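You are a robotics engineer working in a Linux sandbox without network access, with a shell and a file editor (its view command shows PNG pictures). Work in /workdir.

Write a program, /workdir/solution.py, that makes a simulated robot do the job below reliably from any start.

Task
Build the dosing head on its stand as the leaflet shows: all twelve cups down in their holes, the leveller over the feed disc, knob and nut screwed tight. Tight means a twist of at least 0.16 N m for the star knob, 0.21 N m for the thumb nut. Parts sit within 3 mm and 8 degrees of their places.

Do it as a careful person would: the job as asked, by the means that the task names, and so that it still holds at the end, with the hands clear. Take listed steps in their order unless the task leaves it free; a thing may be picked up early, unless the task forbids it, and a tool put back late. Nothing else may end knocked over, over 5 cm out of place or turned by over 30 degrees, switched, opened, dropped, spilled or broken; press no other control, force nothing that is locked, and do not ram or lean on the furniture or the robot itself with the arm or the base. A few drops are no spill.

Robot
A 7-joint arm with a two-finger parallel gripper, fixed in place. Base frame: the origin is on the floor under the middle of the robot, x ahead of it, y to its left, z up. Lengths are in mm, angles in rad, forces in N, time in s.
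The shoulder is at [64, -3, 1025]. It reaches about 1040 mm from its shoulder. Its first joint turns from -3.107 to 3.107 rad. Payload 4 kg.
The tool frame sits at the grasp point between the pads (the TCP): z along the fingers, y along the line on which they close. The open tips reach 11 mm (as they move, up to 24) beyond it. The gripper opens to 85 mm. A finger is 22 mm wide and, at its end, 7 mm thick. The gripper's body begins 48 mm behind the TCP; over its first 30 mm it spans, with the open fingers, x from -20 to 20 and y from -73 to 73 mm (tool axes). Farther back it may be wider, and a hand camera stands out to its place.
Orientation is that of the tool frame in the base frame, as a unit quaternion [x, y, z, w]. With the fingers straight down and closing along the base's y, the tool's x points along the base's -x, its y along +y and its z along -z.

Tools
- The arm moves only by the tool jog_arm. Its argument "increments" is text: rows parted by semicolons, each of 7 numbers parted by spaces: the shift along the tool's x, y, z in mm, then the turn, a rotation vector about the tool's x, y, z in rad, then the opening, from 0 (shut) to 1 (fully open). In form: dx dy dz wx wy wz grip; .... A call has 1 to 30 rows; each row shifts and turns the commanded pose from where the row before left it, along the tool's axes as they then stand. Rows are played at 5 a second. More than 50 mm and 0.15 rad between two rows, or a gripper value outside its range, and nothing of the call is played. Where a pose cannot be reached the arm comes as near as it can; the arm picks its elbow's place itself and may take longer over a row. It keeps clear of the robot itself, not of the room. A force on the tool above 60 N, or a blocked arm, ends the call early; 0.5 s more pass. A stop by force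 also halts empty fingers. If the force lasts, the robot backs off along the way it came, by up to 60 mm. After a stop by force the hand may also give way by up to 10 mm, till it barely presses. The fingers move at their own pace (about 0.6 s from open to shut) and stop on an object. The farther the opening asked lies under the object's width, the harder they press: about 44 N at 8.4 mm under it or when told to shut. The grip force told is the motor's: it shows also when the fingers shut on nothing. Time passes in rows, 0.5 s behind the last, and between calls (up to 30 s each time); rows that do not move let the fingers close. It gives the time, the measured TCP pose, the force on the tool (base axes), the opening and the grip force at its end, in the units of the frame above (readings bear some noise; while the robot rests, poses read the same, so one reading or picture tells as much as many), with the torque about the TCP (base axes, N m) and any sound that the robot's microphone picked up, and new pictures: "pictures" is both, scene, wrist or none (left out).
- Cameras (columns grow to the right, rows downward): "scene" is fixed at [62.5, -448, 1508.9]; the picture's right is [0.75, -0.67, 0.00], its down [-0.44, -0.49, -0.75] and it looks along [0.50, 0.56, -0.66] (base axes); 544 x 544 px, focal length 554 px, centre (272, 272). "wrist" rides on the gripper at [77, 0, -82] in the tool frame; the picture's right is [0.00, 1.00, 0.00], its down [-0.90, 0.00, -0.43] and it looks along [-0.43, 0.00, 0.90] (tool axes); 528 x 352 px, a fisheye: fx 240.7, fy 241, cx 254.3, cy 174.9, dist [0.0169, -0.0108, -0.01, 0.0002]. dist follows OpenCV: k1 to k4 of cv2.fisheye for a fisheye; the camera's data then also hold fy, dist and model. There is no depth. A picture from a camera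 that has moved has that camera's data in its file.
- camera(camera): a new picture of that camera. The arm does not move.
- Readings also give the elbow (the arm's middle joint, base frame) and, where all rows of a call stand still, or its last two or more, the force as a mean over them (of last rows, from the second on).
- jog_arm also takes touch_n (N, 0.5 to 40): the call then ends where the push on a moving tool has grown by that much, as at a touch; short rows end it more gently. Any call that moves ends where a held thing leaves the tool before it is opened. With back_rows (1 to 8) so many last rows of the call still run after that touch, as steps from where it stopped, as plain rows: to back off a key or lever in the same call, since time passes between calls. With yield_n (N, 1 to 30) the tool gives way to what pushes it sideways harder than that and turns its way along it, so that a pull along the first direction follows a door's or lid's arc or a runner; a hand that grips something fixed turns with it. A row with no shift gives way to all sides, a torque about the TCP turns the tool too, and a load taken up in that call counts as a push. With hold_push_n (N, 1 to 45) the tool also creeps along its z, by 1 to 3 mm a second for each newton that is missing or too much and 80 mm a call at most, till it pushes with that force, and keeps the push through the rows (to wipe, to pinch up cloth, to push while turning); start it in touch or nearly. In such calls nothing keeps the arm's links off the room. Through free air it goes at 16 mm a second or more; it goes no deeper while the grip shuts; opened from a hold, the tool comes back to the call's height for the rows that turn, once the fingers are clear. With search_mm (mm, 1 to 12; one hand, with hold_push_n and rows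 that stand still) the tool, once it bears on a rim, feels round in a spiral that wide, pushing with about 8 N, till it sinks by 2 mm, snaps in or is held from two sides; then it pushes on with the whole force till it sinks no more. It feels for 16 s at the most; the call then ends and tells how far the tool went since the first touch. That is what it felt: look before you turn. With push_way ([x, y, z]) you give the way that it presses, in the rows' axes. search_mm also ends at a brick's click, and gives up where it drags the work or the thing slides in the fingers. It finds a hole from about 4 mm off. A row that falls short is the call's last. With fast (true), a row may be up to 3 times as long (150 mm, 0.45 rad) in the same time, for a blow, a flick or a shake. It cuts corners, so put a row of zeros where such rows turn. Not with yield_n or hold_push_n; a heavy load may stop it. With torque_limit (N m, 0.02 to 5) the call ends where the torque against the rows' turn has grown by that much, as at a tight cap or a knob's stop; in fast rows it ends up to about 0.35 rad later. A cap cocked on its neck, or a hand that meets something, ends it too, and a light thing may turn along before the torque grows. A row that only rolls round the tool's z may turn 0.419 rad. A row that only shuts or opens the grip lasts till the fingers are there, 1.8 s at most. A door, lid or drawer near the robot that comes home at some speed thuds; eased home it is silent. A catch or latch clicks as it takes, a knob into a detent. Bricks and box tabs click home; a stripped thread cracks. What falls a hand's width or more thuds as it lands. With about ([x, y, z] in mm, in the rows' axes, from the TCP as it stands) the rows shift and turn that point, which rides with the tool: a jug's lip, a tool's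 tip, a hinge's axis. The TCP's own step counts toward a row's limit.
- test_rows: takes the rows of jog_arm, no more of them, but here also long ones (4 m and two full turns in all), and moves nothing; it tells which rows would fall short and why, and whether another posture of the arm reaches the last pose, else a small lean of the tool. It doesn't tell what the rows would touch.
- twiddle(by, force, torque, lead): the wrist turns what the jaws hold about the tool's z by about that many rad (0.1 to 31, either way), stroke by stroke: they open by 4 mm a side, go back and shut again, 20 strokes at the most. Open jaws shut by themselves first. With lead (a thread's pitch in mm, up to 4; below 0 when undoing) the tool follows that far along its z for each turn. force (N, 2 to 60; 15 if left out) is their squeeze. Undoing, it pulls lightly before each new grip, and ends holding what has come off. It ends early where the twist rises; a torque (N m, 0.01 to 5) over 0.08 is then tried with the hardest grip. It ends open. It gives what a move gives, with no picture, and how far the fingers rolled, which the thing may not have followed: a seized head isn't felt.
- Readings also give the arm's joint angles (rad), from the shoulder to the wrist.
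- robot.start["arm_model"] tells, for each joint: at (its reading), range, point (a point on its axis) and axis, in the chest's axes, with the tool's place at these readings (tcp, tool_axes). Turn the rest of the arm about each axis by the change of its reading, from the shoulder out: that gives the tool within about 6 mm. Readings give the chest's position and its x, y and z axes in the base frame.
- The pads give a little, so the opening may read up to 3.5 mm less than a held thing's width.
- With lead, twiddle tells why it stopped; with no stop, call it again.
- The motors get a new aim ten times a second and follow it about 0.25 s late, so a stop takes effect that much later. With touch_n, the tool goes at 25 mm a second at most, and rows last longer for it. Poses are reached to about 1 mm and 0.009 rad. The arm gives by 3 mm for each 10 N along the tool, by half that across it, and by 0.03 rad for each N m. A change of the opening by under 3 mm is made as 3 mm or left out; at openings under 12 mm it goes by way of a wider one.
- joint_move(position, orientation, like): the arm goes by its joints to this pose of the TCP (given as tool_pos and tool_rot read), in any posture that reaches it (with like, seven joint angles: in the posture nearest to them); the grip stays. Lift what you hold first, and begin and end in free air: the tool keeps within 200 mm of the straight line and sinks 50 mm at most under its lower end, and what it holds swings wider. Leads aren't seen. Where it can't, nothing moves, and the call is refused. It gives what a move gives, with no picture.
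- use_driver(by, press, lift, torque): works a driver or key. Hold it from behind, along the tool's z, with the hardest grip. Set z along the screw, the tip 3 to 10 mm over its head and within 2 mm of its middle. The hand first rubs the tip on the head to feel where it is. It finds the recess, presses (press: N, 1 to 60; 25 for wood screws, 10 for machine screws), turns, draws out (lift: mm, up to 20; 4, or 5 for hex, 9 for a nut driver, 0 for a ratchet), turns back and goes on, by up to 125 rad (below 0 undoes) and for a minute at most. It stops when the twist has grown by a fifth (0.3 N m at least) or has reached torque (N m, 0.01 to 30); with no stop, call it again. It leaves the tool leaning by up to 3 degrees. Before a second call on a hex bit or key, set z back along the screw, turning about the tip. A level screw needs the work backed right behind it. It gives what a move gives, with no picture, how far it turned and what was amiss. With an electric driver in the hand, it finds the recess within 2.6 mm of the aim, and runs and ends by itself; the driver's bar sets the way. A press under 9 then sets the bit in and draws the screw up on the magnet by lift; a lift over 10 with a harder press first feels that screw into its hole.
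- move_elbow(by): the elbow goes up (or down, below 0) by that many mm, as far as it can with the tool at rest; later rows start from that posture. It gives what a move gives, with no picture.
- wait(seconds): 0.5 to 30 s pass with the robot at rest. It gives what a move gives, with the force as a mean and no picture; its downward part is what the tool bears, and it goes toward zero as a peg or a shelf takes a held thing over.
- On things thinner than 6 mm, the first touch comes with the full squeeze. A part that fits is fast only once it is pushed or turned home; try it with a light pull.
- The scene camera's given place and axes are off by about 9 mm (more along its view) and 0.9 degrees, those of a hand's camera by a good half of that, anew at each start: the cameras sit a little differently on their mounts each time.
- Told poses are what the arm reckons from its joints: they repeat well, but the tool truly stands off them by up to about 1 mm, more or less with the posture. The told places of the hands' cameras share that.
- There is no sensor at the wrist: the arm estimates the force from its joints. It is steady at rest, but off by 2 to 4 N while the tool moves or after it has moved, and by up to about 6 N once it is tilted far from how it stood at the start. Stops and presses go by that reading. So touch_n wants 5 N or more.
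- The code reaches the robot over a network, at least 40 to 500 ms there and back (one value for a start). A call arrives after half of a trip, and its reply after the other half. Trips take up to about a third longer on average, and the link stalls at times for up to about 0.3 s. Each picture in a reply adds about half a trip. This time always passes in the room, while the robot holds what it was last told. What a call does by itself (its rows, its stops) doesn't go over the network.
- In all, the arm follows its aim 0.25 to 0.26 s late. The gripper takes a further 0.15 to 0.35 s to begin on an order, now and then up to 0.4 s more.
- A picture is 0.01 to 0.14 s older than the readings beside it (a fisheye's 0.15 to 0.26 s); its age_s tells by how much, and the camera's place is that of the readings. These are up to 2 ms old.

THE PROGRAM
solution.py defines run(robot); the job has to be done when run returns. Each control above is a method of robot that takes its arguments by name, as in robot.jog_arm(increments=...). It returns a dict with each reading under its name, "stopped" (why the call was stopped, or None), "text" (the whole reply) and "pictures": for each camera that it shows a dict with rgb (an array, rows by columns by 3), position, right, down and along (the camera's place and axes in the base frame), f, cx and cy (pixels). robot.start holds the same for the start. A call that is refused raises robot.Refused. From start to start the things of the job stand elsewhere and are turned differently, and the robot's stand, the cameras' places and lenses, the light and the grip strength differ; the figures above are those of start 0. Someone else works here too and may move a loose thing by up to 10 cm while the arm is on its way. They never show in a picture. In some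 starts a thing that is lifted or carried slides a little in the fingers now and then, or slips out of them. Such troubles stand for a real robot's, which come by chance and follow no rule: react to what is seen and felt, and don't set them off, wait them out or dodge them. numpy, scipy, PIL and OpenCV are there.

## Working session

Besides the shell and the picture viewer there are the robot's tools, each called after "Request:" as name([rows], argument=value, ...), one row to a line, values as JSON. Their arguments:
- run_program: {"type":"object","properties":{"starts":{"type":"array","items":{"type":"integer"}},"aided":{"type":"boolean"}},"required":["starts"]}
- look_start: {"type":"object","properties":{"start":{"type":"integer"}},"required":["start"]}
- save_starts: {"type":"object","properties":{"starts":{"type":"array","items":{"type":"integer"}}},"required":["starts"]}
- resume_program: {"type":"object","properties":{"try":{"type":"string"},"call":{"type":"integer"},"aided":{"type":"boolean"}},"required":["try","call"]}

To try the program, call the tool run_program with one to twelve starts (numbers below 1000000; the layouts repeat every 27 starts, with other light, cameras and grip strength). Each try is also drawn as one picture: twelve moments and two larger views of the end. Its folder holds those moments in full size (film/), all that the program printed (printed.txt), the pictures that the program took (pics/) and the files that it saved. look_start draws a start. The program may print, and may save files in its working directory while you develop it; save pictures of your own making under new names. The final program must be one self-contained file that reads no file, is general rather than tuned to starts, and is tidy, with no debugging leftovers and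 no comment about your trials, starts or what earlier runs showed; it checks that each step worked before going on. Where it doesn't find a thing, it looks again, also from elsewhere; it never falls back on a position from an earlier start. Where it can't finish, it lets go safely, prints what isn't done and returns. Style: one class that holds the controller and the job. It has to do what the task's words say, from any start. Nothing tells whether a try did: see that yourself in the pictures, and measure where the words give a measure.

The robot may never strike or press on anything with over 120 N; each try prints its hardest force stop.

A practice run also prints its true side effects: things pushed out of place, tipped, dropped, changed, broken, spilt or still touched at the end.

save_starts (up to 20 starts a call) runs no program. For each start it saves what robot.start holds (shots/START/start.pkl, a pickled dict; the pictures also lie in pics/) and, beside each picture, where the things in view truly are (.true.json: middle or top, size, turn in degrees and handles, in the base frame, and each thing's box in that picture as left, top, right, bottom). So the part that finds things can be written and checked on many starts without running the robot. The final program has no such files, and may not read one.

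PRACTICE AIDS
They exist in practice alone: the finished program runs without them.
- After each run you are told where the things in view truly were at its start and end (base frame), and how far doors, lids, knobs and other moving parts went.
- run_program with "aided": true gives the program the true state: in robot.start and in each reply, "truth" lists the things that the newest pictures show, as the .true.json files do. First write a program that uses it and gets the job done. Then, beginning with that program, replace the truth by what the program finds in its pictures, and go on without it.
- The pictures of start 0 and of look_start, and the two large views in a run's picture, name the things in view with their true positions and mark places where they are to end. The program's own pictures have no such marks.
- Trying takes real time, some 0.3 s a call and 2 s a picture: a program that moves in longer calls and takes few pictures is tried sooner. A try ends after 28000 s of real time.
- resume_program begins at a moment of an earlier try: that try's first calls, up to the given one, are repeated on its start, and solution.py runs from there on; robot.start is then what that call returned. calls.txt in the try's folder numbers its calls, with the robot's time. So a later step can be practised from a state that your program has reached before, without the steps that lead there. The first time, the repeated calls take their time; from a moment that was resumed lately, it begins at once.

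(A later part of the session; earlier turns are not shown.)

```bash
cd /workdir; cat src/c_hand.py src/d_vision.py
```

```text
# ---------------------------------------------------------------- hand and arm

UPPER_ARM, FOREARM, HAND_LENGTH = 420.8, 314.4, 309.5


def fingertip(opening):
    """How far the fingertips reach beyond the TCP."""
    return 24 - 57 + np.sqrt(57 ** 2 - (opening / 2 - 6) ** 2)


def hand_blocks(opening):
    """The hand in the tool frame, each block as two rectangles (x from, x to, y from, y to, z)."""
    y, z = opening / 2, fingertip(opening)
    finger = [((-11, 11, y, y + 7.5, z), (-11, 11, y, y + 7.5, z - 38)),
              ((-11, 11, y + 7, y + 12, z - 6), (-11, 11, y + 7, y + 15, z - 30)),
              ((-14, 14, y + 7, y + 16, z - 30), (-14, 14, y + 7, y + 29, z - 41)),
              ((-14, 14, y + 14, y + 29, z - 41), (-14, 14, 54, 73, -74)),
              ((-20, 20, y, y + 14, z - 37), (-20, 20, 6, 24, -81))]
    mirrored = [tuple((a, b, -d, -c, e) for a, b, c, d, e in block) for block in finger]
    return finger + mirrored + [((-20, 20, -22, 22, -48), (-24, 24, -44, 44, -82)),
                                ((-38, 38, -44, 44, -84), (-40, 40, -40, 40, -135)),
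                                ((-52, -28, -18, 18, -84), (-52, -28, -18, 18, -120)),
                                ((62, 102, -24, 24, -76), (66, 102, -24, 24, -115)),
                                ((-46, 86, -48, 48, -135), (-46, 86, -48, 48, -165)),
                                ((-46, 46, -46, 46, -165), (-46, 46, -46, 46, -340))]


def block_surface(block, step):
    low, high = np.array(block, float)
    size = np.maximum(low[[1, 3]] - low[[0, 2]], high[[1, 3]] - high[[0, 2]]).tolist() + [abs(high - low)[2:].max()]
    share = grid(*[np.linspace(0, 1, int(np.ceil(s / step)) + 1) for s in size])
    share = share[((share == 0) | (share == 1)).any(1)]
    x0, x1, y0, y1, z = (low + share[:, 2:] * (high - low)).T
    return np.stack([x0 + share[:, 0] * (x1 - x0), y0 + share[:, 1] * (y1 - y0), z], 1)


def hand_cloud(opening):
    return np.vstack([block_surface(b, 5.5 if b[0][4] > -60 else 13.0) for b in hand_blocks(opening)])


def attitude(heading, lean):
    return upright((0, 0, 0), heading) @ frame(turn=(0, -lean, 0)) @ np.diag([1.0, -1.0, -1.0, 1.0])


def heading_of(tools):
    return np.arctan2(tools[..., 0, 1], -tools[..., 1, 1])


def lean_of(tool):
    return np.arccos(np.clip(-tool[2, 2], -1, 1))


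def wrist_of(tools):
    return tools[..., :3, 3] - HAND_LENGTH * tools[..., :3, 2]


def grasp(grip, heading, lean):
    """The tool's pose in the frame of the part that it holds. A leaning hand grips near its pads' low corner."""
    aside = np.clip(10 * np.sin(lean), -6, 6)
    tips = max(grip.tips, grip.floor + 2 + (11 - abs(aside)) * abs(np.sin(lean)))
    return frame((grip.x, 0, tips)) @ attitude(heading, lean) @ frame((aside, 0, -fingertip(grip.width)))


def strain(shoulder, tools):
    """How awkward tool poses are for the arm with its elbow up and its fingers level: 0 when easy, 100 or more when unfit."""
    wrist, fingers = wrist_of(tools) - shoulder, tools[..., :3, 2]
    reach, bearing = np.linalg.norm(wrist, axis=-1), np.arctan2(wrist[..., 1], wrist[..., 0])
    slope = np.arcsin(wrist[..., 2] / reach) - np.arccos(
        np.clip((FOREARM ** 2 + reach ** 2 - UPPER_ARM ** 2) / (2 * FOREARM * reach), -1, 1))
    outward, aside = (fingers * unit(bearing)).sum(-1), (fingers * unit(bearing + np.pi / 2)).sum(-1)
    straight = outward * np.cos(slope) + fingers[..., 2] * np.sin(slope)
    bend = outward * np.sin(slope) - fingers[..., 2] * np.cos(slope) + 0.5 * abs(aside)
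    roll = abs(wrap(heading_of(tools) - bearing))
    unfit = (reach > 727) | (reach < 258) | (straight < -0.35) | (bend < 0.12) | (roll > 2.6)
    unfit |= (abs(tools[..., 2, 1]) > 0.1) | (fingers[..., 2] > -0.4)
    return (100.0 * unfit + (np.maximum(0, 0.5 - bend) / 0.15) ** 2 + (np.maximum(0, reach - 690) / 22) ** 2
            + 0.2 * roll ** 2)


# ---------------------------------------------------------------- seeing

MOUNT_SPREAD = (5, 5, 10, 0.01, 0.01, 0.01)     # how far the wrist camera may be off its told pose


def tool_pose(reply):
    return frame(reply['tool_pos'], Rotation.from_quat(reply['tool_rot']).as_rotvec())


def make_view(reply, mount):
    """The wrist picture of a reply, ready for measuring. mount corrects the camera's told pose."""
    picture = reply['pictures']['wrist']
    axes = np.array([picture['right'], picture['down'], picture['along']], float).T
    view = SimpleNamespace(
        told=frame(picture['position'], Rotation.from_matrix(axes).as_rotvec()), tool=tool_pose(reply),
        opening=reply['grip_width'], focal=np.array([picture['f'], picture['fy']]),
        centre=np.array([picture['cx'], picture['cy']]), lens=[*picture['dist'][::-1], 1.0],
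        image=cv2.GaussianBlur(picture['rgb'].astype(np.float32), (0, 0), 0.6))
    view.field = edge_field(view.image, 3.0)
    remount(view, mount)
    return view


def remount(view, mount):
    """Sets the camera's pose and marks the pixels that show the room rather than the hand."""
    view.camera = view.told @ mount
    rows, columns = np.indices(view.image.shape[:2])
    view.clear = (np.hypot(columns - view.centre[0], rows - view.centre[1]) < 0.96 * view.focal[0]).astype(np.float32)
    hand = [apply(view.tool, block_surface(block, 12.0)) for block in hand_blocks(view.opening)[:11]]
    view.clear = cv2.erode(without(view, hand).clear, np.ones((5, 5), np.uint8), borderValue=0)
    view.level = np.median(view.image[view.clear > 0].mean(-1))


def without(view, bodies):
    """The view less the pixels that these convex bodies cover."""
    view = SimpleNamespace(**{**vars(view), 'clear': view.clear.copy()})
    for points in bodies:
        pixels = project(view, points)
        if np.linalg.norm(pixels - view.centre, axis=1).min() < 1.2 * view.focal[0]:
            cv2.fillConvexPoly(view.clear, cv2.convexHull(np.round(pixels).astype(np.int32)), 0)
    return view


def project(view, points, camera=None):
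    camera = view.camera if camera is None else camera
    local = (points - camera[:3, 3]) @ camera[:3, :3]
    off_axis = np.hypot(local[..., 0], local[..., 1]) + 1e-9
    angle = np.arctan2(off_axis, local[..., 2])
    scale = angle * np.polyval(view.lens, np.minimum(angle, 1.1) ** 2) / off_axis
    return local[..., :2] * scale[..., None] * view.focal + view.centre


def sample(image, pixels, method=cv2.INTER_LINEAR):
    flat = pixels.reshape(-1, pixels.shape[-2], 2).astype(np.float32)
    return cv2.remap(image, flat, None, method).reshape(pixels.shape[:-1] + image.shape[2:])


def edge_field(image, noise):
    """For each pixel, twice the angle of its edge's normal, as a vector that is 1 long on clear edges."""
    gx, gy = (cv2.Sobel(image, cv2.CV_32F, *order, scale=1 / 8) for order in ((1, 0), (0, 1)))
    xx, yy, xy = (gx * gx).sum(-1), (gy * gy).sum(-1), (gx * gy).sum(-1)
    return np.stack([xx - yy, 2 * xy], -1) / (xx + yy + noise ** 2)[..., None]


def doubled(tangents):
    """What edge_field shows on edges that run along these unit tangents."""
    x, y = tangents[..., 0], tangents[..., 1]
    return np.stack([y * y - x * x, -2 * x * y], -1)


def tint(rgb):
    """log(red / green) and log(blue / green), which a shadow hardly changes."""
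    return np.log((rgb[..., ::2] + 8) / (rgb[..., 1:2] + 8))


def likeness(view, kind, rgb):
    """How well colours of this picture suit the kind, from 0 to 1."""
    red, blue, spread, darkest, brightest = kind.colour
    light = (rgb.mean(-1) + 8) / (view.level + 8)
    off = ((tint(rgb) - (red, blue)) ** 2).sum(-1) / spread ** 2
    off += (np.log(light / np.clip(light, darkest, brightest)) / 0.15) ** 2
    return np.exp(-0.5 * off)


def edge_pixels(view, edges, poses):
    """Pixels and unit tangents of a thing's edges, for one pose or a stack of them."""
    turned = np.swapaxes(poses[..., :3, :3], -1, -2)
    points = edges[:, :3] @ turned + poses[..., None, :3, 3]
    pixels = project(view, points)
    tangents = project(view, points + 0.1 * edges[:, 3:] @ turned) - pixels
    return pixels, tangents / (np.linalg.norm(tangents, axis=-1, keepdims=True) + 1e-12)


def support(views, kind, poses):
    """How well the pictures' edges bear out each of these poses, from about 0 to 1."""
    poses = np.array(poses).reshape(-1, 4, 4)
    total, count = np.zeros(len(poses)), np.zeros(len(poses))
    for view in views:
        edges = outline(kind, poses[len(poses) // 2], view.camera[:3, 3])
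        pixels, tangents = edge_pixels(view, edges, poses)
        clear = sample(view.clear, pixels)
        total += ((sample(view.field, pixels) * doubled(tangents)).sum(-1) * clear).sum(1)
        count += np.maximum(clear.sum(1), 0.4 * len(edges))
    return total / count


def nudge(kind, pose, change):
    """The pose shifted and turned in its own axes, about the middle of the thing's top face."""
    return pose @ frame(UP * kind.face + change[:3], change[3:6]) @ frame(-UP * kind.face)


def match_edges(view, kind, pose, reach):
    """Looks across each edge of the thing for the picture's edge: points, pixels, normals and weights."""
    edges = outline(kind, pose, view.camera[:3, 3])
    pixels, tangents = edge_pixels(view, edges, pose)
    normals = tangents[:, ::-1] * (1, -1)
    offsets = np.arange(-reach - 0.75, reach + 0.8, 0.25)
    across = pixels[:, None] + offsets[:, None] * normals[:, None]
    profile = sum(sample(view.image, across + side * tangents[:, None], cv2.INTER_CUBIC) for side in (-1, 0, 1)) / 3
    slope = np.linalg.norm(profile[:, 4:] - profile[:, :-4], axis=2)
    before, middle, after, offsets = slope[:, :-2], slope[:, 1:-1], slope[:, 2:], offsets[3:-3]
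    merit = np.sqrt(middle) * (middle >= before) * (middle > after) * np.exp(-0.7 * (offsets / reach) ** 2)
    best = np.arange(len(edges)), merit.argmax(1)
    vertex = (before - after)[best] / np.minimum((before - 2 * middle + after)[best], -1e-6) / 8
    found = pixels + (offsets[best[1]] + vertex)[:, None] * normals
    weights = np.clip((middle[best] - 3) / 15, 0, 1) * (merit[best] > 0) * (sample(view.clear, pixels) > 0.99)
    return edges[:, :3], found, normals, weights


def fit(views, kind, pose, spread, reaches=(3.5, 2.5, 1.5, 1.5), mount=None):
    """Fits a thing's edges to the pictures and returns its pose.

    spread tells how far the pose may be off along and about its own axes. Given a mount and six more
    numbers for it, the camera's mounting is fitted as well and returned with the pose.
    """
    with_mount = mount is not None
    spread = np.array(spread, float)
    free = np.flatnonzero(spread)
    change = np.zeros(len(spread))

    def errors(change, matches):
        placed = nudge(kind, pose, change)
        cameras = [view.told @ mount @ frame(change[6:9], change[9:]) if with_mount else None for view in views]
        return np.concatenate([((project(view, apply(placed, points), camera) - found) * normals).sum(1)
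                               for view, camera, (points, found, normals, _) in zip(views, cameras, matches)])

    for reach in reaches:
        for view in views if with_mount else ():
            view.camera = view.told @ mount @ frame(change[6:9], change[9:])
        matches = [match_edges(view, kind, nudge(kind, pose, change), reach) for view in views]
        trust = np.concatenate([match[3] for match in matches])
        error = errors(change, matches)
        slopes = np.stack([(errors(change + 0.01 * np.diag(spread)[i], matches) - error) / 0.01 for i in free], 1)
        step = np.zeros(len(free))
        for scale in (reach, reach / 2, reach / 4, reach / 4):
            weighted = slopes.T * trust / (1 + ((error + slopes @ step) / scale) ** 2)
            step = -np.linalg.solve(weighted @ slopes + np.eye(len(free)), weighted @ error + change[free] / spread[free])
        change[free] += step * spread[free]
    pose = nudge(kind, pose, change)
    return (pose, mount @ frame(change[6:9], change[9:])) if with_mount else pose


def best_of(views, kind, poses):
    return poses[int(np.argmax(support(views, kind, poses)))]


def locate(view, kind, pose):
    """The pose of an upright thing that is known to within a few mm, and how well the picture bears it out."""
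    shifts = grid(np.arange(-3, 3.1, 0.75), np.arange(-3, 3.1, 0.75), [0])
    pose = fit([view], kind, best_of([view], kind, [shifted(pose, shift) for shift in shifts]), upright_spread(kind, 1.0))
    return pose, support([view], kind, pose)[0]


def overhead(views, xs, ys, z, measure):
    """The pictures laid on the level z: the mean of the three layers that measure(view, rgb) gives, and the cover."""
    total, cover = (np.zeros((len(ys), len(xs), depth), np.float32) for depth in (3, 1))
    for view in views:
        eye = view.camera[:3, 3]
        span = 1.15 * (eye[2] - z)
        columns, rows = np.flatnonzero(abs(xs - eye[0]) < span), np.flatnonzero(abs(ys - eye[1]) < span)
        if min(len(columns), len(rows)) < 8:
            continue
        window = np.s_[rows[0]:rows[-1] + 1, columns[0]:columns[-1] + 1]
        x, y = np.meshgrid(xs[columns], ys[rows])
        pixels = project(view, np.stack([x, y, np.full_like(x, z)], -1))
        weight = sample(view.clear, pixels) * np.maximum(0, 1 - ((x - eye[0]) ** 2 + (y - eye[1]) ** 2) / span ** 2)
        total[window] += measure(view, sample(view.image, pixels)) * weight[..., None]
        cover[window] += weight[..., None]
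    return total / (cover + 0.03), cover[..., 0]


def stamp(points, values, cell):
    """A kernel that takes the mean of values times the map, over these points round its middle."""
    half = int(abs(points[:, :2]).max() / cell) + 2
    kernel = np.zeros((2 * half + 1, 2 * half + 1), np.float32)
    index = np.round(points[:, :2] / cell).astype(int) + half
    np.add.at(kernel, (index[:, 1], index[:, 0]), values / len(points))
    return kernel


def candidates(views, kind, low, high, bench, limit, cell=1.5, turns=None):
    """The likeliest upright poses of a kind between two corners of the bench, as (score, pose)."""
    xs, ys = (np.arange(a - kind.radius, b + kind.radius, cell) for a, b in zip(low, high))
    field = overhead(views, xs, ys, bench + kind.face,
                     lambda view, rgb: np.dstack([edge_field(rgb, 4.0), likeness(view, kind, rgb)]))[0]
    like = field[..., 2]
    edges = kind.edges[kind.edges[:, 2] == kind.face]
    score, yaws = np.zeros_like(like), np.zeros_like(like)
    for yaw in np.arange(*(turns or (0, kind.period)), 4.0 / kind.radius) if kind.period else [0.0]:
        turn = upright((0, 0, 0), yaw)
        points, marks = apply(turn, edges[:, :3]), doubled(apply(turn, edges[:, 3:]))
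        shape = sum(cv2.filter2D(field[..., i], -1, stamp(points, marks[:, i], cell)) for i in (0, 1))
        merit = shape * (0.25 + 0.75 * cv2.filter2D(like, -1, stamp(apply(turn, kind.patch), 1.0, cell)))
        yaws[merit > score] = yaw
        score = np.maximum(score, merit)
    rows, columns = np.nonzero((score == cv2.dilate(score, np.ones((15, 15), np.uint8))) & (score > 0.1))
    found = [(float(score[r, c]), upright((xs[c], ys[r], bench), yaws[r, c])) for r, c in zip(rows, columns)]
    return sorted(found, key=lambda item: -item[0])[:limit]


def calibrate(near, far, pose):
    """The stand's pose and, roughly, the camera's mounting, from near views of the stand and farther ones."""
    pose, mount = fit(near, BASE_DISC, pose, [10, 10, 0, 0, 0, 0, *MOUNT_SPREAD], (16, 10, 6, 3, 2), np.eye(4))
    pose = best_of(near, STAND, [upright(pose[:3, 3], yaw) for yaw in np.arange(0, TURN, 0.01)])
    for view in near + far:
        remount(view, mount)
    return fit(near + far, STAND, pose, [10, 10, 0, 0, 0, 0.05, *MOUNT_SPREAD], (2.5, 2, 1.5, 1.5), mount)


def sight(views, things):
    """Each clear sight of a thing on the bench, as the camera's ray to the middle of its top face."""
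    sightings = []
    for view, thing in itertools.product(views, things):
        if thing.kind is thing.kind.part is not LEVELLER and on_bench(thing) and shows(view, thing):
            pose = fit([view], thing.kind, thing.pose, upright_spread(thing.kind), (2.5, 1.5, 1.5))
            if support([view], thing.kind, pose)[0] > 0.55:
                ray = apply(np.linalg.inv(view.camera) @ pose, UP * thing.kind.face)
                sightings.append(SimpleNamespace(told=view.told, ray=ray, thing=thing))
    return sightings


def refine_mount(sightings):
    """The camera's mounting under which all sightings of each thing agree best."""
    told, rays = np.array([s.told for s in sightings]), np.array([s.ray for s in sightings])
    heights = np.array([BENCH + s.thing.kind.face for s in sightings])
    noise = 0.2 + np.linalg.norm(rays, axis=1) / 600
    shares = np.array([[one.thing is other.thing for one in sightings] for other in sightings]) / noise ** 2
    shares /= shares.sum(1, keepdims=True)

    def errors(change):
        cameras = told @ frame(*(change * MOUNT_SPREAD).reshape(2, 3))
        ways = np.einsum('nij,nj->ni', cameras[:, :3, :3], rays)
        points = cameras[:, :2, 3] + ways[:, :2] * ((heights - cameras[:, 2, 3]) / ways[:, 2])[:, None]
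        return np.concatenate([((points - shares @ points) / noise[:, None]).ravel(), change])

    return frame(*(least_squares(errors, np.zeros(6), loss='soft_l1').x * MOUNT_SPREAD).reshape(2, 3))


def detect(views, kinds, low, high, bench, cell=1.5):
    """The upright things of these kinds between two corners of the bench, the surest first."""
    found = [(score + (kind.radius > 70), kind, pose) for kind, count in kinds
             for score, pose in candidates(views, kind, low, high, bench, count + 5, cell) if score > 0.42]
    things, counts = [], {kind.name: count for kind, count in kinds}
    for score, kind, pose in sorted(found, key=lambda item: -item[0]):
        thing = make_thing(kind, pose, score)
        if counts[kind.name] and not any(overlap(thing, other) for other in things):
            counts[kind.name] -= 1
            near = sorted(views, key=lambda view: gap(view.camera, pose))[:5]
            thing.pose = fit(near, kind, pose, upright_spread(kind), (2, 1.5, 1.5))
            things.append(thing)
    return things


def settle(views, kind, point):
    """The thing of this kind, with its middle near a point, that the pictures bear out best."""
    shifts = grid(np.arange(-10.5, 11, 1.5), np.arange(-10.5, 11, 1.5), [0])
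    middle = body_points(kind).mean(0) * (1, 1, 0)
    tries = []
    for yaw in np.arange(0, kind.period, 3 / kind.radius) if kind.period else [0.0]:
        poses = np.repeat([upright(point, yaw) @ frame(-middle)], len(shifts), axis=0)
        poses[:, :3, 3] += shifts
        scores = support(views, kind, poses)
        tries.append((scores.max(), poses[scores.argmax()]))
    poses = [pose for _, pose in sorted(tries, key=lambda item: -item[0])[:4]]
    poses += [fit(views, kind, pose, upright_spread(kind, 1.0), (2, 1.5)) for pose in poses]
    return max((make_thing(kind, pose, support(views, kind, pose)[0]) for pose in poses), key=lambda thing: thing.score)


def strays(views, part, low, high, cell=2.0):
    """Points where a small thing differs in tint from the bench, each with how well its colour suits the part."""
    xs, ys = (np.arange(a, b, cell) for a, b in zip(low, high))
    layers, cover = overhead(views, xs, ys, BENCH + 14, lambda view, rgb: np.dstack([tint(rgb), likeness(view, part, rgb)]))
    tints, seen = layers[..., :2] * (1 + 0.03 / np.maximum(cover, 0.1))[..., None], cover > 0.1
    if not seen.any():
        return []
    tints = np.clip(128 + 250 * (tints - np.median(tints[seen], axis=0)) * seen[..., None], 0, 255).astype(np.uint8)
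    off = np.linalg.norm([tints[..., i] - cv2.medianBlur(tints[..., i].copy(), 51).astype(float) for i in (0, 1)], axis=0)
    off = np.clip(off / 20 - 0.25, 0, 1) * seen
    area, suited = (cv2.GaussianBlur(layer, (0, 0), 10 / cell) for layer in (off, off * layers[..., 2]))
    merit = 0.25 * area + 0.75 * suited
    peaks = np.argwhere((merit == cv2.dilate(merit, np.ones((21, 21), np.uint8))) & (merit > 0.05))
    peaks = sorted(map(tuple, peaks), key=lambda peak: -merit[peak])
    log('strays', [(int(xs[c]), int(ys[r]), round(float(merit[r, c]), 2), round(float(suited[r, c] / area[r, c]), 2)) for r, c in peaks[:6]])  #DEV
    return [(np.array([xs[peak[1]], ys[peak[0]], BENCH]), suited[peak] / area[peak]) for peak in peaks]


def upright_spread(kind, spread=2.0):
    """How a thing that stands upright may be off."""
    return [spread, spread, 0, 0, 0, 0.05 if kind.period else 0]


def overlap(one, other):
    return any(np.hypot(a[0] - b[0], a[1] - b[1]) < a[3] + b[3] - 5 for a in columns_of(one) for b in columns_of(other))


def shows(view, thing):
    """Whether the thing's top would lie plainly in this view."""
    points = apply(thing.pose, thing.kind.patch)
    steep = gap(view.camera, thing.pose) < 0.8 * (view.camera[2, 3] - points[0, 2])
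    return steep and sample(view.clear, project(view, points)).mean() > 0.9
```

```bash
cd /workdir; sed -n 1,400p src/e_job.py
```

```text
# ---------------------------------------------------------------- the controller and the job

class DosingHeadJob:
    """Finds the parts with the wrist camera and fits them one by one. A setback raises RuntimeError."""

    MAP_REACH = 1200        # the height maps have a cell for each mm this far round the shoulder
    TRAVEL_HEIGHT = 136     # over the bench, clear of the stand
    TWIST = 0.45            # N m, for knob and nut
    THREAD_PITCH = 1.25
    SET_DOWN_DROP = 3.0     # how far over the bench a part may be let go
    LEANS = sorted(np.arange(-7, 12) / 10, key=abs)

    def __init__(self, robot):
        self.robot = robot
        self.reply = robot.start
        self.aim, self.doubt = tool_pose(robot.start), 1.0
        self.opening = FULL_OPENING
        joints = np.array(robot.start['arm_model']['point'])
        self.shoulder = np.array(robot.start['chest position']) + (joints[0, 0], joints[0, 1], joints[1, 2])
        self.mount = np.eye(4)
        self.stand = self.leaflet = self.work_area = None
        self.loose, self.built = [], []
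        self.held = None
        self.lost = []          # (part, where it was last, the kinds as which it may have come to rest)
        self.sightings, self.axes = [], []
        self.steps, self.faults = list(STEPS), []

    # ------------------------------------------------------------ moving

    @property
    def tool(self):
        return tool_pose(self.reply)

    def take(self, reply, aim=None, way=0.0):
        """Keeps a reply, and weighs its pose against the commanded one, from which the next rows count."""
        self.reply = reply
        if aim is None or reply['stopped']:
            self.aim, self.doubt = self.tool, 1.0
            return
        doubt = self.doubt + 0.02 + (0.003 * way) ** 2
        off = np.linalg.inv(aim) @ self.tool
        gain = doubt / (doubt + 0.15) if np.linalg.norm(off[:3, 3]) < 3 else 1.0
        self.aim = aim @ frame(gain * off[:3, 3], gain * Rotation.from_matrix(off[:3, :3]).as_rotvec())
        self.doubt = doubt * (1 - gain)

    def follow(self, path, still=0, pictures='none', **options):
        """Takes the tool through these poses in straight lines. Returns False if it was stopped."""
        poses = [self.aim]
        for goal in path:
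            start = poses[-1]
            step = np.linalg.inv(start) @ goal
            shift, turn = step[:3, 3], Rotation.from_matrix(step[:3, :3]).as_rotvec()
            count = int(max(np.linalg.norm(shift) / 45, np.linalg.norm(turn) / 0.135)) + 1
            poses += [start @ frame(shift * i / count, turn * i / count) for i in range(1, count + 1)]
        poses += [poses[-1]] * still
        for first in range(0, len(poses) - 1, 30):
            part = poses[first:first + 31]
            steps = [np.linalg.inv(a) @ b for a, b in zip(part, part[1:])]
            rows = [[*s[:3, 3], *Rotation.from_matrix(s[:3, :3]).as_rotvec(), self.opening / FULL_OPENING] for s in steps]
            text = '; '.join(' '.join(f'{value:.5f}' for value in row) for row in rows)
            last = first + 31 >= len(poses)
            reply = self.robot.jog_arm(increments=text, pictures=pictures if last else 'none', **options)
            self.take(reply, part[-1], sum(np.linalg.norm(s[:3, 3]) for s in steps))
            self.check_grip()
            if reply['stopped']:
                return False
        return True

    def move(self, path, **options):
        """A move that has to arrive."""
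        for rest, allowed in ((path, 3), (path[-1:], 8)):
            if not self.follow(rest, **options):
                break
            if np.linalg.norm(self.tool[:3, 3] - path[-1][:3, 3]) < allowed:
                return
        raise RuntimeError(f'the arm did not arrive ({self.reply["stopped"]})')

    def lower(self, goal, touch=7):
        """Goes down to the goal or to a touch. Returns how far above the goal the tool stays."""
        for _ in range(2):
            before = self.tool[2, 3]
            if self.follow([goal], touch_n=touch) or before - self.tool[2, 3] < 2 or self.tool[2, 3] - goal[2, 3] < 2.5:
                break
        return self.tool[2, 3] - goal[2, 3]

    def set_opening(self, opening, **options):
        self.opening = float(np.clip(opening, 0, FULL_OPENING))
        self.follow([], still=3, **options)

    def check_grip(self):
        if self.held and self.reply['grip_width'] < self.held.grip.width - 8:
            kind, self.held = self.held.kind, None
            self.lost.append((kind.part, self.tool[:3, 3], rests_of(kind.part)))
            raise RuntimeError(f'the {kind.part.name} slipped out of the fingers')

    def look(self):
        self.follow([], still=2, pictures='wrist')
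        return make_view(self.reply, self.mount)

    def cloud(self):
        """Points of the hand and of what it holds, in the tool frame."""
        if not self.held:
            return hand_cloud(max(self.opening, self.reply['grip_width']))
        return np.vstack([hand_cloud(self.held.grip.width), apply(self.held.pose, body_points(self.held.kind))])

    def aloft(self, tools, cloud):
        """Tool poses raised until the whole cloud is at travelling height."""
        tools = np.array(tools)
        lowest = (tools[..., 2, :3] @ cloud.T).min(-1) + tools[..., 2, 3]
        tools[..., 2, 3] += np.maximum(0, BENCH + self.TRAVEL_HEIGHT - lowest)
        return tools

    def rise(self):
        goal = self.aloft(self.aim, self.cloud())
        if goal[2, 3] > self.aim[2, 3] + 3:
            self.move([goal])

    def route(self, goal, cloud, inward, easing):
        """Poses from here to the goal. Midway the wrist is drawn inward and the lean is eased."""
        ends = np.array([self.aim, goal])
        wrists = wrist_of(ends) - self.shoulder
        bearings, headings = np.arctan2(wrists[:, 1], wrists[:, 0]), heading_of(ends)
        tilts = [Rotation.from_matrix((np.linalg.inv(attitude(h, 0)) @ end)[:3, :3]).as_rotvec()
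                 for h, end in zip(headings, ends)]
        rolls = np.array([self.reply['joint angles'][6], 0.0])
        headings = bearings + rolls + wrap(headings - bearings - rolls)
        turning = np.hypot(headings[1] - headings[0], np.linalg.norm(tilts[1] - tilts[0]))
        count = int(max(np.linalg.norm(wrists[1] - wrists[0]) / 38, turning / 0.11)) + 1
        nearest = min(380, *np.linalg.norm(wrists[:, :2], axis=1))
        path = []
        for share in np.arange(1, count + 1) / count:
            blend, middle = np.array([1 - share, share]), np.sin(np.pi * share)
            wrist = blend @ wrists
            radius = np.linalg.norm(wrist[:2])
            wrist[:2] *= max(nearest, radius - inward * middle) / radius
            tool = attitude(blend @ headings, 0) @ frame(turn=blend @ tilts * (1 - easing * middle))
            path.append(shifted(tool, self.shoulder + wrist + HAND_LENGTH * tool[:3, 2]))
        return self.aloft(path, cloud)

    def travel(self, goal):
        """Rises, and goes at travelling height to the goal or to the pose over it."""
        self.rise()
        cloud, relief = self.cloud(), self.relief(12)
        routes = []
        for inward, easing in grid((0, 50, 110, 190), (0, 0.6)):
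            path = self.route(self.aloft(goal, cloud), cloud, inward, easing)
            intrusion = max(0, 5 - self.headroom(relief, path, cloud).min())
            routes.append((1000 * intrusion + strain(self.shoulder, path).mean() + inward / 100 + easing, path))
        cost, path = min(routes, key=lambda item: item[0])
        if cost > 5000:
            raise RuntimeError('there is no clear way for the hand')
        self.move(path)

    # ------------------------------------------------------------ the map of the bench

    def relief(self, margin, but=None):
        """A height map of all that is known to stand on the bench, each thing widened by the margin."""
        heights = np.full((2 * self.MAP_REACH,) * 2, BENCH, np.float32)
        corner = self.shoulder[:2] - self.MAP_REACH

        def slab(pose, x0, x1, half_width, top):
            corners = [(x0 - margin, half_width + margin, 0), (x1 + margin, half_width + margin, 0)]
            corners = np.array(corners + [(x, -y, 0) for x, y, _ in corners[::-1]])
            cv2.fillConvexPoly(heights, np.round(apply(pose, corners)[:, :2] - corner).astype(np.int32), BENCH + top)

        if self.stand:
            slab(self.stand.pose, PLATE[1][0], *PLATE[0], 14)
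        things = [t for t in [self.stand] + self.built + self.loose if t and t is not but]
        columns = [column for thing in things for column in columns_of(thing)]
        if but:
            columns += [c for c, own in zip(columns_of(but), but.kind.bulk) if own[3] < but.kind.height]
        for x, y, inner, outer, top in sorted(columns, key=lambda column: column[4]):
            centre = tuple(int(round(c)) for c in (x, y) - corner)
            radius, band = ((inner + outer) / 2, int(outer - inner + 2 * margin)) if inner else (outer + margin, -1)
            cv2.circle(heights, centre, int(round(radius)), float(top), band)
        if self.leaflet is not None:
            for share in np.arange(0.03, 1.0, 0.03):
                slab(self.leaflet, (share - 0.03) * LEAFLET_DEPTH, LEAFLET_DEPTH + 60, LEAFLET_WIDTH / 2 + 8,
                     share * LEAFLET_HEIGHT)
        return heights

    def headroom(self, relief, tools, cloud):
        """For each tool pose, how far each point of the cloud is above the relief."""
        points = cloud @ np.swapaxes(tools[..., :3, :3], -1, -2) + tools[..., None, :3, 3]
        cells = np.clip(points[..., :2] - self.shoulder[:2] + self.MAP_REACH + 0.5, 0, len(relief) - 1).astype(int)
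        return points[..., 2] - relief[cells[..., 1], cells[..., 0]]

    def bench_only(self, view):
        """The view less the stand, what is built on it, and the leaflet."""
        bodies = [apply(self.stand.pose, np.array([(x, y, 10.0) for x, y in PLATE]))]
        for thing in [self.stand] + self.built:
            bodies += [np.vstack([circle(outer, z, (x, y, 0))[:, :3] for z in (thing.pose[2, 3], top)])
                       for x, y, _, outer, top in columns_of(thing)]
        if self.leaflet is not None:
            for up, along in grid(range(8), range(12)):
                share, y = (grid((up, up + 1), (along, along + 1)) / (8, 12)).T
                bodies.append(apply(self.leaflet, np.stack(
                    [share * LEAFLET_DEPTH, (y - 0.5) * LEAFLET_WIDTH, share * LEAFLET_HEIGHT], 1)))
        return without(view, bodies)

    def update_map(self, views, middle, reach, cell=1.5):
        """Brings the list of loose things up to date within reach of a point."""
        views = [self.bench_only(view) for view in views]
        wanted = [(kind, sum(step.kind is kind for step in self.steps)) for kind, _ in COUNTS]
        seen = detect(views, [w for w in wanted if w[1]], middle[:2] - reach, middle[:2] + reach, BENCH, cell)
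        log('seen', [(t.kind.name, t.pose[:2, 3].round(1).tolist(), round(t.score, 2)) for t in seen])  #DEV
        for thing in [thing for thing in self.loose if thing.kind is thing.kind.part and on_bench(thing)]:
            same = [s for s in seen if s.kind is thing.kind and gap(s.pose, thing.pose) < 10]
            showing = [view for view in views if shows(view, thing)]
            if same:
                seen = [s for s in seen if s is not same[0]]
                if showing or gap(thing.pose, frame(middle)) < 10:
                    thing.pose, thing.score = same[0].pose, max(thing.score, same[0].score)
            elif showing and abs(thing.pose[:2, 3] - middle[:2]).max() < reach:
                if max(locate(view, thing.kind, thing.pose)[1] for view in showing) < 0.45:
                    self.forget(thing)
        self.loose += [s for s in seen if not any(overlap(s, thing) for thing in self.loose)]

    def learn_mount(self, views, things):
        """Refines the camera's mounting by what these views show of these things."""
        self.sightings += sight(views, things)
        if len(self.sightings) > 20:
            self.mount = refine_mount(self.sightings)
            for view in views:
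                remount(view, self.mount)

    def forget(self, thing, rests=()):
        log('forget', thing.kind.name, thing.pose[:2, 3].round())  #DEV
        self.loose = [other for other in self.loose if other is not thing]
        self.lost.append((thing.kind.part, thing.pose[:3, 3], rests))

    def recognise(self, views, rests, middle, reach):
        """Adds to the map the unknown thing within reach of a point that best suits one of these kinds."""
        known = [apply(thing.pose, 1.1 * body_points(thing.kind)) for thing in self.loose]
        views = [without(self.bench_only(view), known) for view in views]
        found = []
        for point, colour in [(middle, 0.6)] + strays(views, rests[0].part, middle[:2] - reach, middle[:2] + reach)[:8]:
            near = sorted(views, key=lambda view: gap(view.camera, frame(point)))[:4]
            for kind in rests:
                thing = settle(near, kind, point)
                found.append(((thing.score + 0.05 * (kind is kind.part)) * (0.6 + 0.4 * colour), thing))
        score, thing = max(found, key=lambda item: item[0], default=(0, None))
        log('recognise', [(t.kind.name, t.pose[:2, 3].round().tolist(), round(float(s), 2)) for s, t in sorted(found, key=lambda i: -i[0])[:4]], thing and truth_of(self, thing.kind.part, thing.pose @ thing.kind.body))  #DEV
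        if score > 0.33:
            self.loose.append(make_thing(thing.kind, thing.pose))

    def bearing(self, point):
        return np.arctan2(point[1] - self.shoulder[1], point[0] - self.shoulder[0])

    def eye_at(self, point, heading, lean):
        """The tool pose that puts the camera at this point."""
        camera = np.linalg.inv(tool_pose(self.robot.start)) @ frame(self.robot.start['pictures']['wrist']['position'])
        return shifted(attitude(heading, lean) @ frame(-camera[:3, 3]), point)

    def look_from(self, tool):
        self.travel(tool)
        return self.look()

    def sweep(self, shift=0.0):
        """Pictures of all the bench within reach, from two arcs round the robot."""
        self.opening = FULL_OPENING
        arcs = [(450, 320, 0.1, np.arange(1.2, -0.9, -0.4)), (690, 330, 0.4, np.arange(-0.65, 1.2, 0.35))]
        tools = [self.eye_at(self.shoulder * (1, 1, 0) + radius * unit(bearing) + UP * (BENCH + height), bearing, lean)
                 for radius, height, lean, bearings in arcs for bearing in bearings + shift]
        relief = self.relief(15)
        return [self.look_from(tool) for tool in tools if self.headroom(relief, tool, self.cloud()).min() > 10]

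    def survey(self):
        """Finds the stand, the leaflet and the parts, and measures the camera's mounting on the way."""
        middle = self.shoulder + (480, 150, 0)
        views = []
        for shift in (0.0, 0.18):
            views += self.sweep(shift)
            found = candidates(views, BASE_DISC, middle[:2] - 700, middle[:2] + 700, BENCH, 1, cell=3.0)
            log('stand', found)  #DEV
            if found and found[0][0] > 0.35:
                break
        else:
            raise RuntimeError('the stand was not found')
        rough = found[0][1]
        bearing = self.bearing(rough[:3, 3])
        near = []
        for turn, lean, aside, height in ((0, 0.44, 0, 270), (1.5, 0, 80, 260), (2.4, 0, 50, 260), (-1.5, 0, 80, 260)):
            point = rough[:3, 3] + aside * unit(bearing + turn) + UP * height
            near.append(self.look_from(self.eye_at(point, bearing + turn, lean)))
        pose, self.mount = calibrate(near, [view for view in views if gap(view.camera, rough) < 350], rough)
        views += near
        for view in views:
            remount(view, self.mount)
        log('calibrated', pose[:3, 3], yaw_of(pose), self.mount[:3, 3], support(near, STAND, pose))  #DEV
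        if support(near, STAND, pose)[0] < 0.4:
            raise RuntimeError('the stand could not be measured')
        self.stand = make_thing(STAND, pose)
        behind = pose[:2, 3] + 170 * unit(bearing)[:2]
        found = candidates(views, LEAFLET_FOOT, behind - 200, behind + 200, BENCH, 1, 3.0, (bearing - 1, bearing + 1))
        log('leaflet', [(s, p[:2, 3], np.degrees(yaw_of(p))) for s, p in found])  #DEV
        self.leaflet = found[0][1] if found and found[0][0] > 0.3 else None
        self.update_map(views, middle, 700, cell=2.0)
        self.learn_mount(views, self.loose)
        self.stand.pose = fit(near, STAND, pose, upright_spread(STAND)[:5] + [0.01])
        log('mount', len(self.sightings), self.mount[:3, 3], self.stand.pose[:2, 3])  #DEV
        self.work_area = cv2.convexHull(np.array([t.pose[:2, 3] for t in self.loose + [self.stand]], np.float32))

    def vantage(self, point, turn=0.0):
        """An easy tool pose from which the camera has this point well in view."""
        bearing, cloud = self.bearing(point), hand_cloud(FULL_OPENING)
        choices = grid(np.arange(-2.2, 2.3, 0.2), np.arange(0, 0.8, 0.1), (0, 50, 100, 150))
        tools = np.array([self.eye_at(point + (100 - 200 * lean) * unit(bearing + h) - back * unit(bearing) + UP * 280,
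                                      bearing + h, lean) for h, lean, back in choices])
        tools = self.aloft(tools, cloud)
        costs = strain(self.shoulder, tools) + 2 * abs(choices[:, 0] - turn) + choices[:, 2] / 30
        costs += 1000 * (self.headroom(self.relief(15), tools, cloud[::3]).min(-1) < 10)
        return tools[costs.argmin()]

    def known(self, part):
        """The loose things that are taken for this part, the surest first, and how many of them are still needed."""
        things = sorted((thing for thing in self.loose if thing.kind.part is part), key=lambda thing: -thing.score)
        return things, sum(step.kind is part for step in self.steps)

    def short_of(self, part):
        things, needed = self.known(part)
        return len(things) < needed

    def seek(self, part, spot, rests):
        """Looks from side after side round the last place of a part that was moved or, given its rests, has fallen."""
        self.opening = FULL_OPENING
        spot, views = np.array([*spot[:2], BENCH]), []
        for turn in (0.0, 1.6, -1.6):
            if not rests and not self.short_of(part):
                return
            views.append(self.look_from(self.vantage(spot, turn)))
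            if not rests:
                self.update_map(views, spot, 220)
        if rests or (rests_of(part) and self.short_of(part)):
            self.recognise(views, rests or rests_of(part), spot, 260)
            self.update_map(views, spot, 220)

    def find(self, part):
        """The thing to take next as this part. Lost things are looked for first; if none is known, all the bench."""
        middle = self.shoulder * (1, 1, 0) + (480, 150, BENCH)
        for shift in (0.0, 0.18, None):
            while self.lost:
                self.seek(*self.lost.pop())
            things, needed = self.known(part)
            if things:
                return max(things[:needed], key=lambda thing: (
                    thing.kind is not part, not on_bench(thing), gap(thing.pose, frame(self.shoulder))))
            if shift is not None:
                views = self.sweep(shift)
                self.update_map(views, middle, 700, cell=2.0)
                if rests_of(part) and self.short_of(part):
                    self.recognise(views, rests_of(part), middle, 700)
        raise RuntimeError(f'no {part.name} was found')

    # ------------------------------------------------------------ choosing how to hold

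    def latest(self, kind):
        return [thing for thing in self.built if thing.kind is kind][-1]

    def homes(self, step):
        """The poses at which the step's part may end."""
        stand = self.stand.pose
        if step.place == 'spindle':
            yaw = yaw_of(stand)
            if step.kind is FEED_DISC:
                yaw += 0.7 * wrap(yaw_of(self.latest(CUP_DISC).pose) - yaw, TURN / 6)
            return [upright(stand[:3, 3] + UP * step.foot, yaw)]
        if step.place == 'post':
            axis = apply(stand, np.array([POST_OFFSET, 0, 0])) if step.kind is SLEEVE else self.latest(SLEEVE).pose[:3, 3]
            return [upright((*axis[:2], BENCH + step.foot), yaw_of(stand))]
        centres = apply(self.latest(step.place).pose, HOLE_PITCH * unit(SIXTHS + TURN / 12))
        poses = [upright((x, y, BENCH + step.foot)) for x, y, _ in centres]
        return [p for p in poses if not any(t.kind is step.kind and gap(t.pose, p) < 15 for t in self.built)]

    def parking(self, thing, rest):
        """Poses that leave a thing on the bench as the kind rest, in easy reach and with room around."""
        taken = self.relief(0, but=thing if thing.kind.radius < 70 else None) > BENCH + 1
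        room = cv2.distanceTransform((~taken).astype(np.uint8), cv2.DIST_L2, 5)
        spots = []
        for radius, bearing in grid(range(400, 660, 15), np.arange(-0.9, 1.4, 0.03)):
            point = self.shoulder * (1, 1, 0) + radius * unit(bearing) + UP * BENCH
            column, row = (point[:2] - self.shoulder[:2] + self.MAP_REACH).astype(int)
            inside = cv2.pointPolygonTest(self.work_area, (point[0], point[1]), True) + 20
            space = min(room[row, column] - 8, inside + 15) - thing.kind.radius
            if inside > 0 and space > 0:
                spots.append((min(space, 70) - abs(radius - 540) / 8, upright(point)))
        chosen = []
        for _, spot in sorted(spots, key=lambda item: -item[0]):
            if len(chosen) < 4 and all(gap(spot, other) > 50 for other in chosen):
                chosen.append(spot)
        if not chosen:
            raise RuntimeError(f'there is no room for the {thing.kind.name}')
        turns = np.arange(24) * TURN / 24 if thing.kind.period else [0.0]
        fallen = thing.kind if thing.kind is not thing.kind.part else rest
        if fallen is not fallen.part:       # so that it is tipped sideways, which is easy on the wrist
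            turns = grid((0, np.pi), np.arange(-0.6, 0.7, 0.3)).sum(1) - fallen.pivot
        return [upright(spot[:3, 3], self.bearing(spot[:3, 3]) + turn) @ rest.body @ np.linalg.inv(thing.kind.body)
                for spot in chosen for turn in turns]
```

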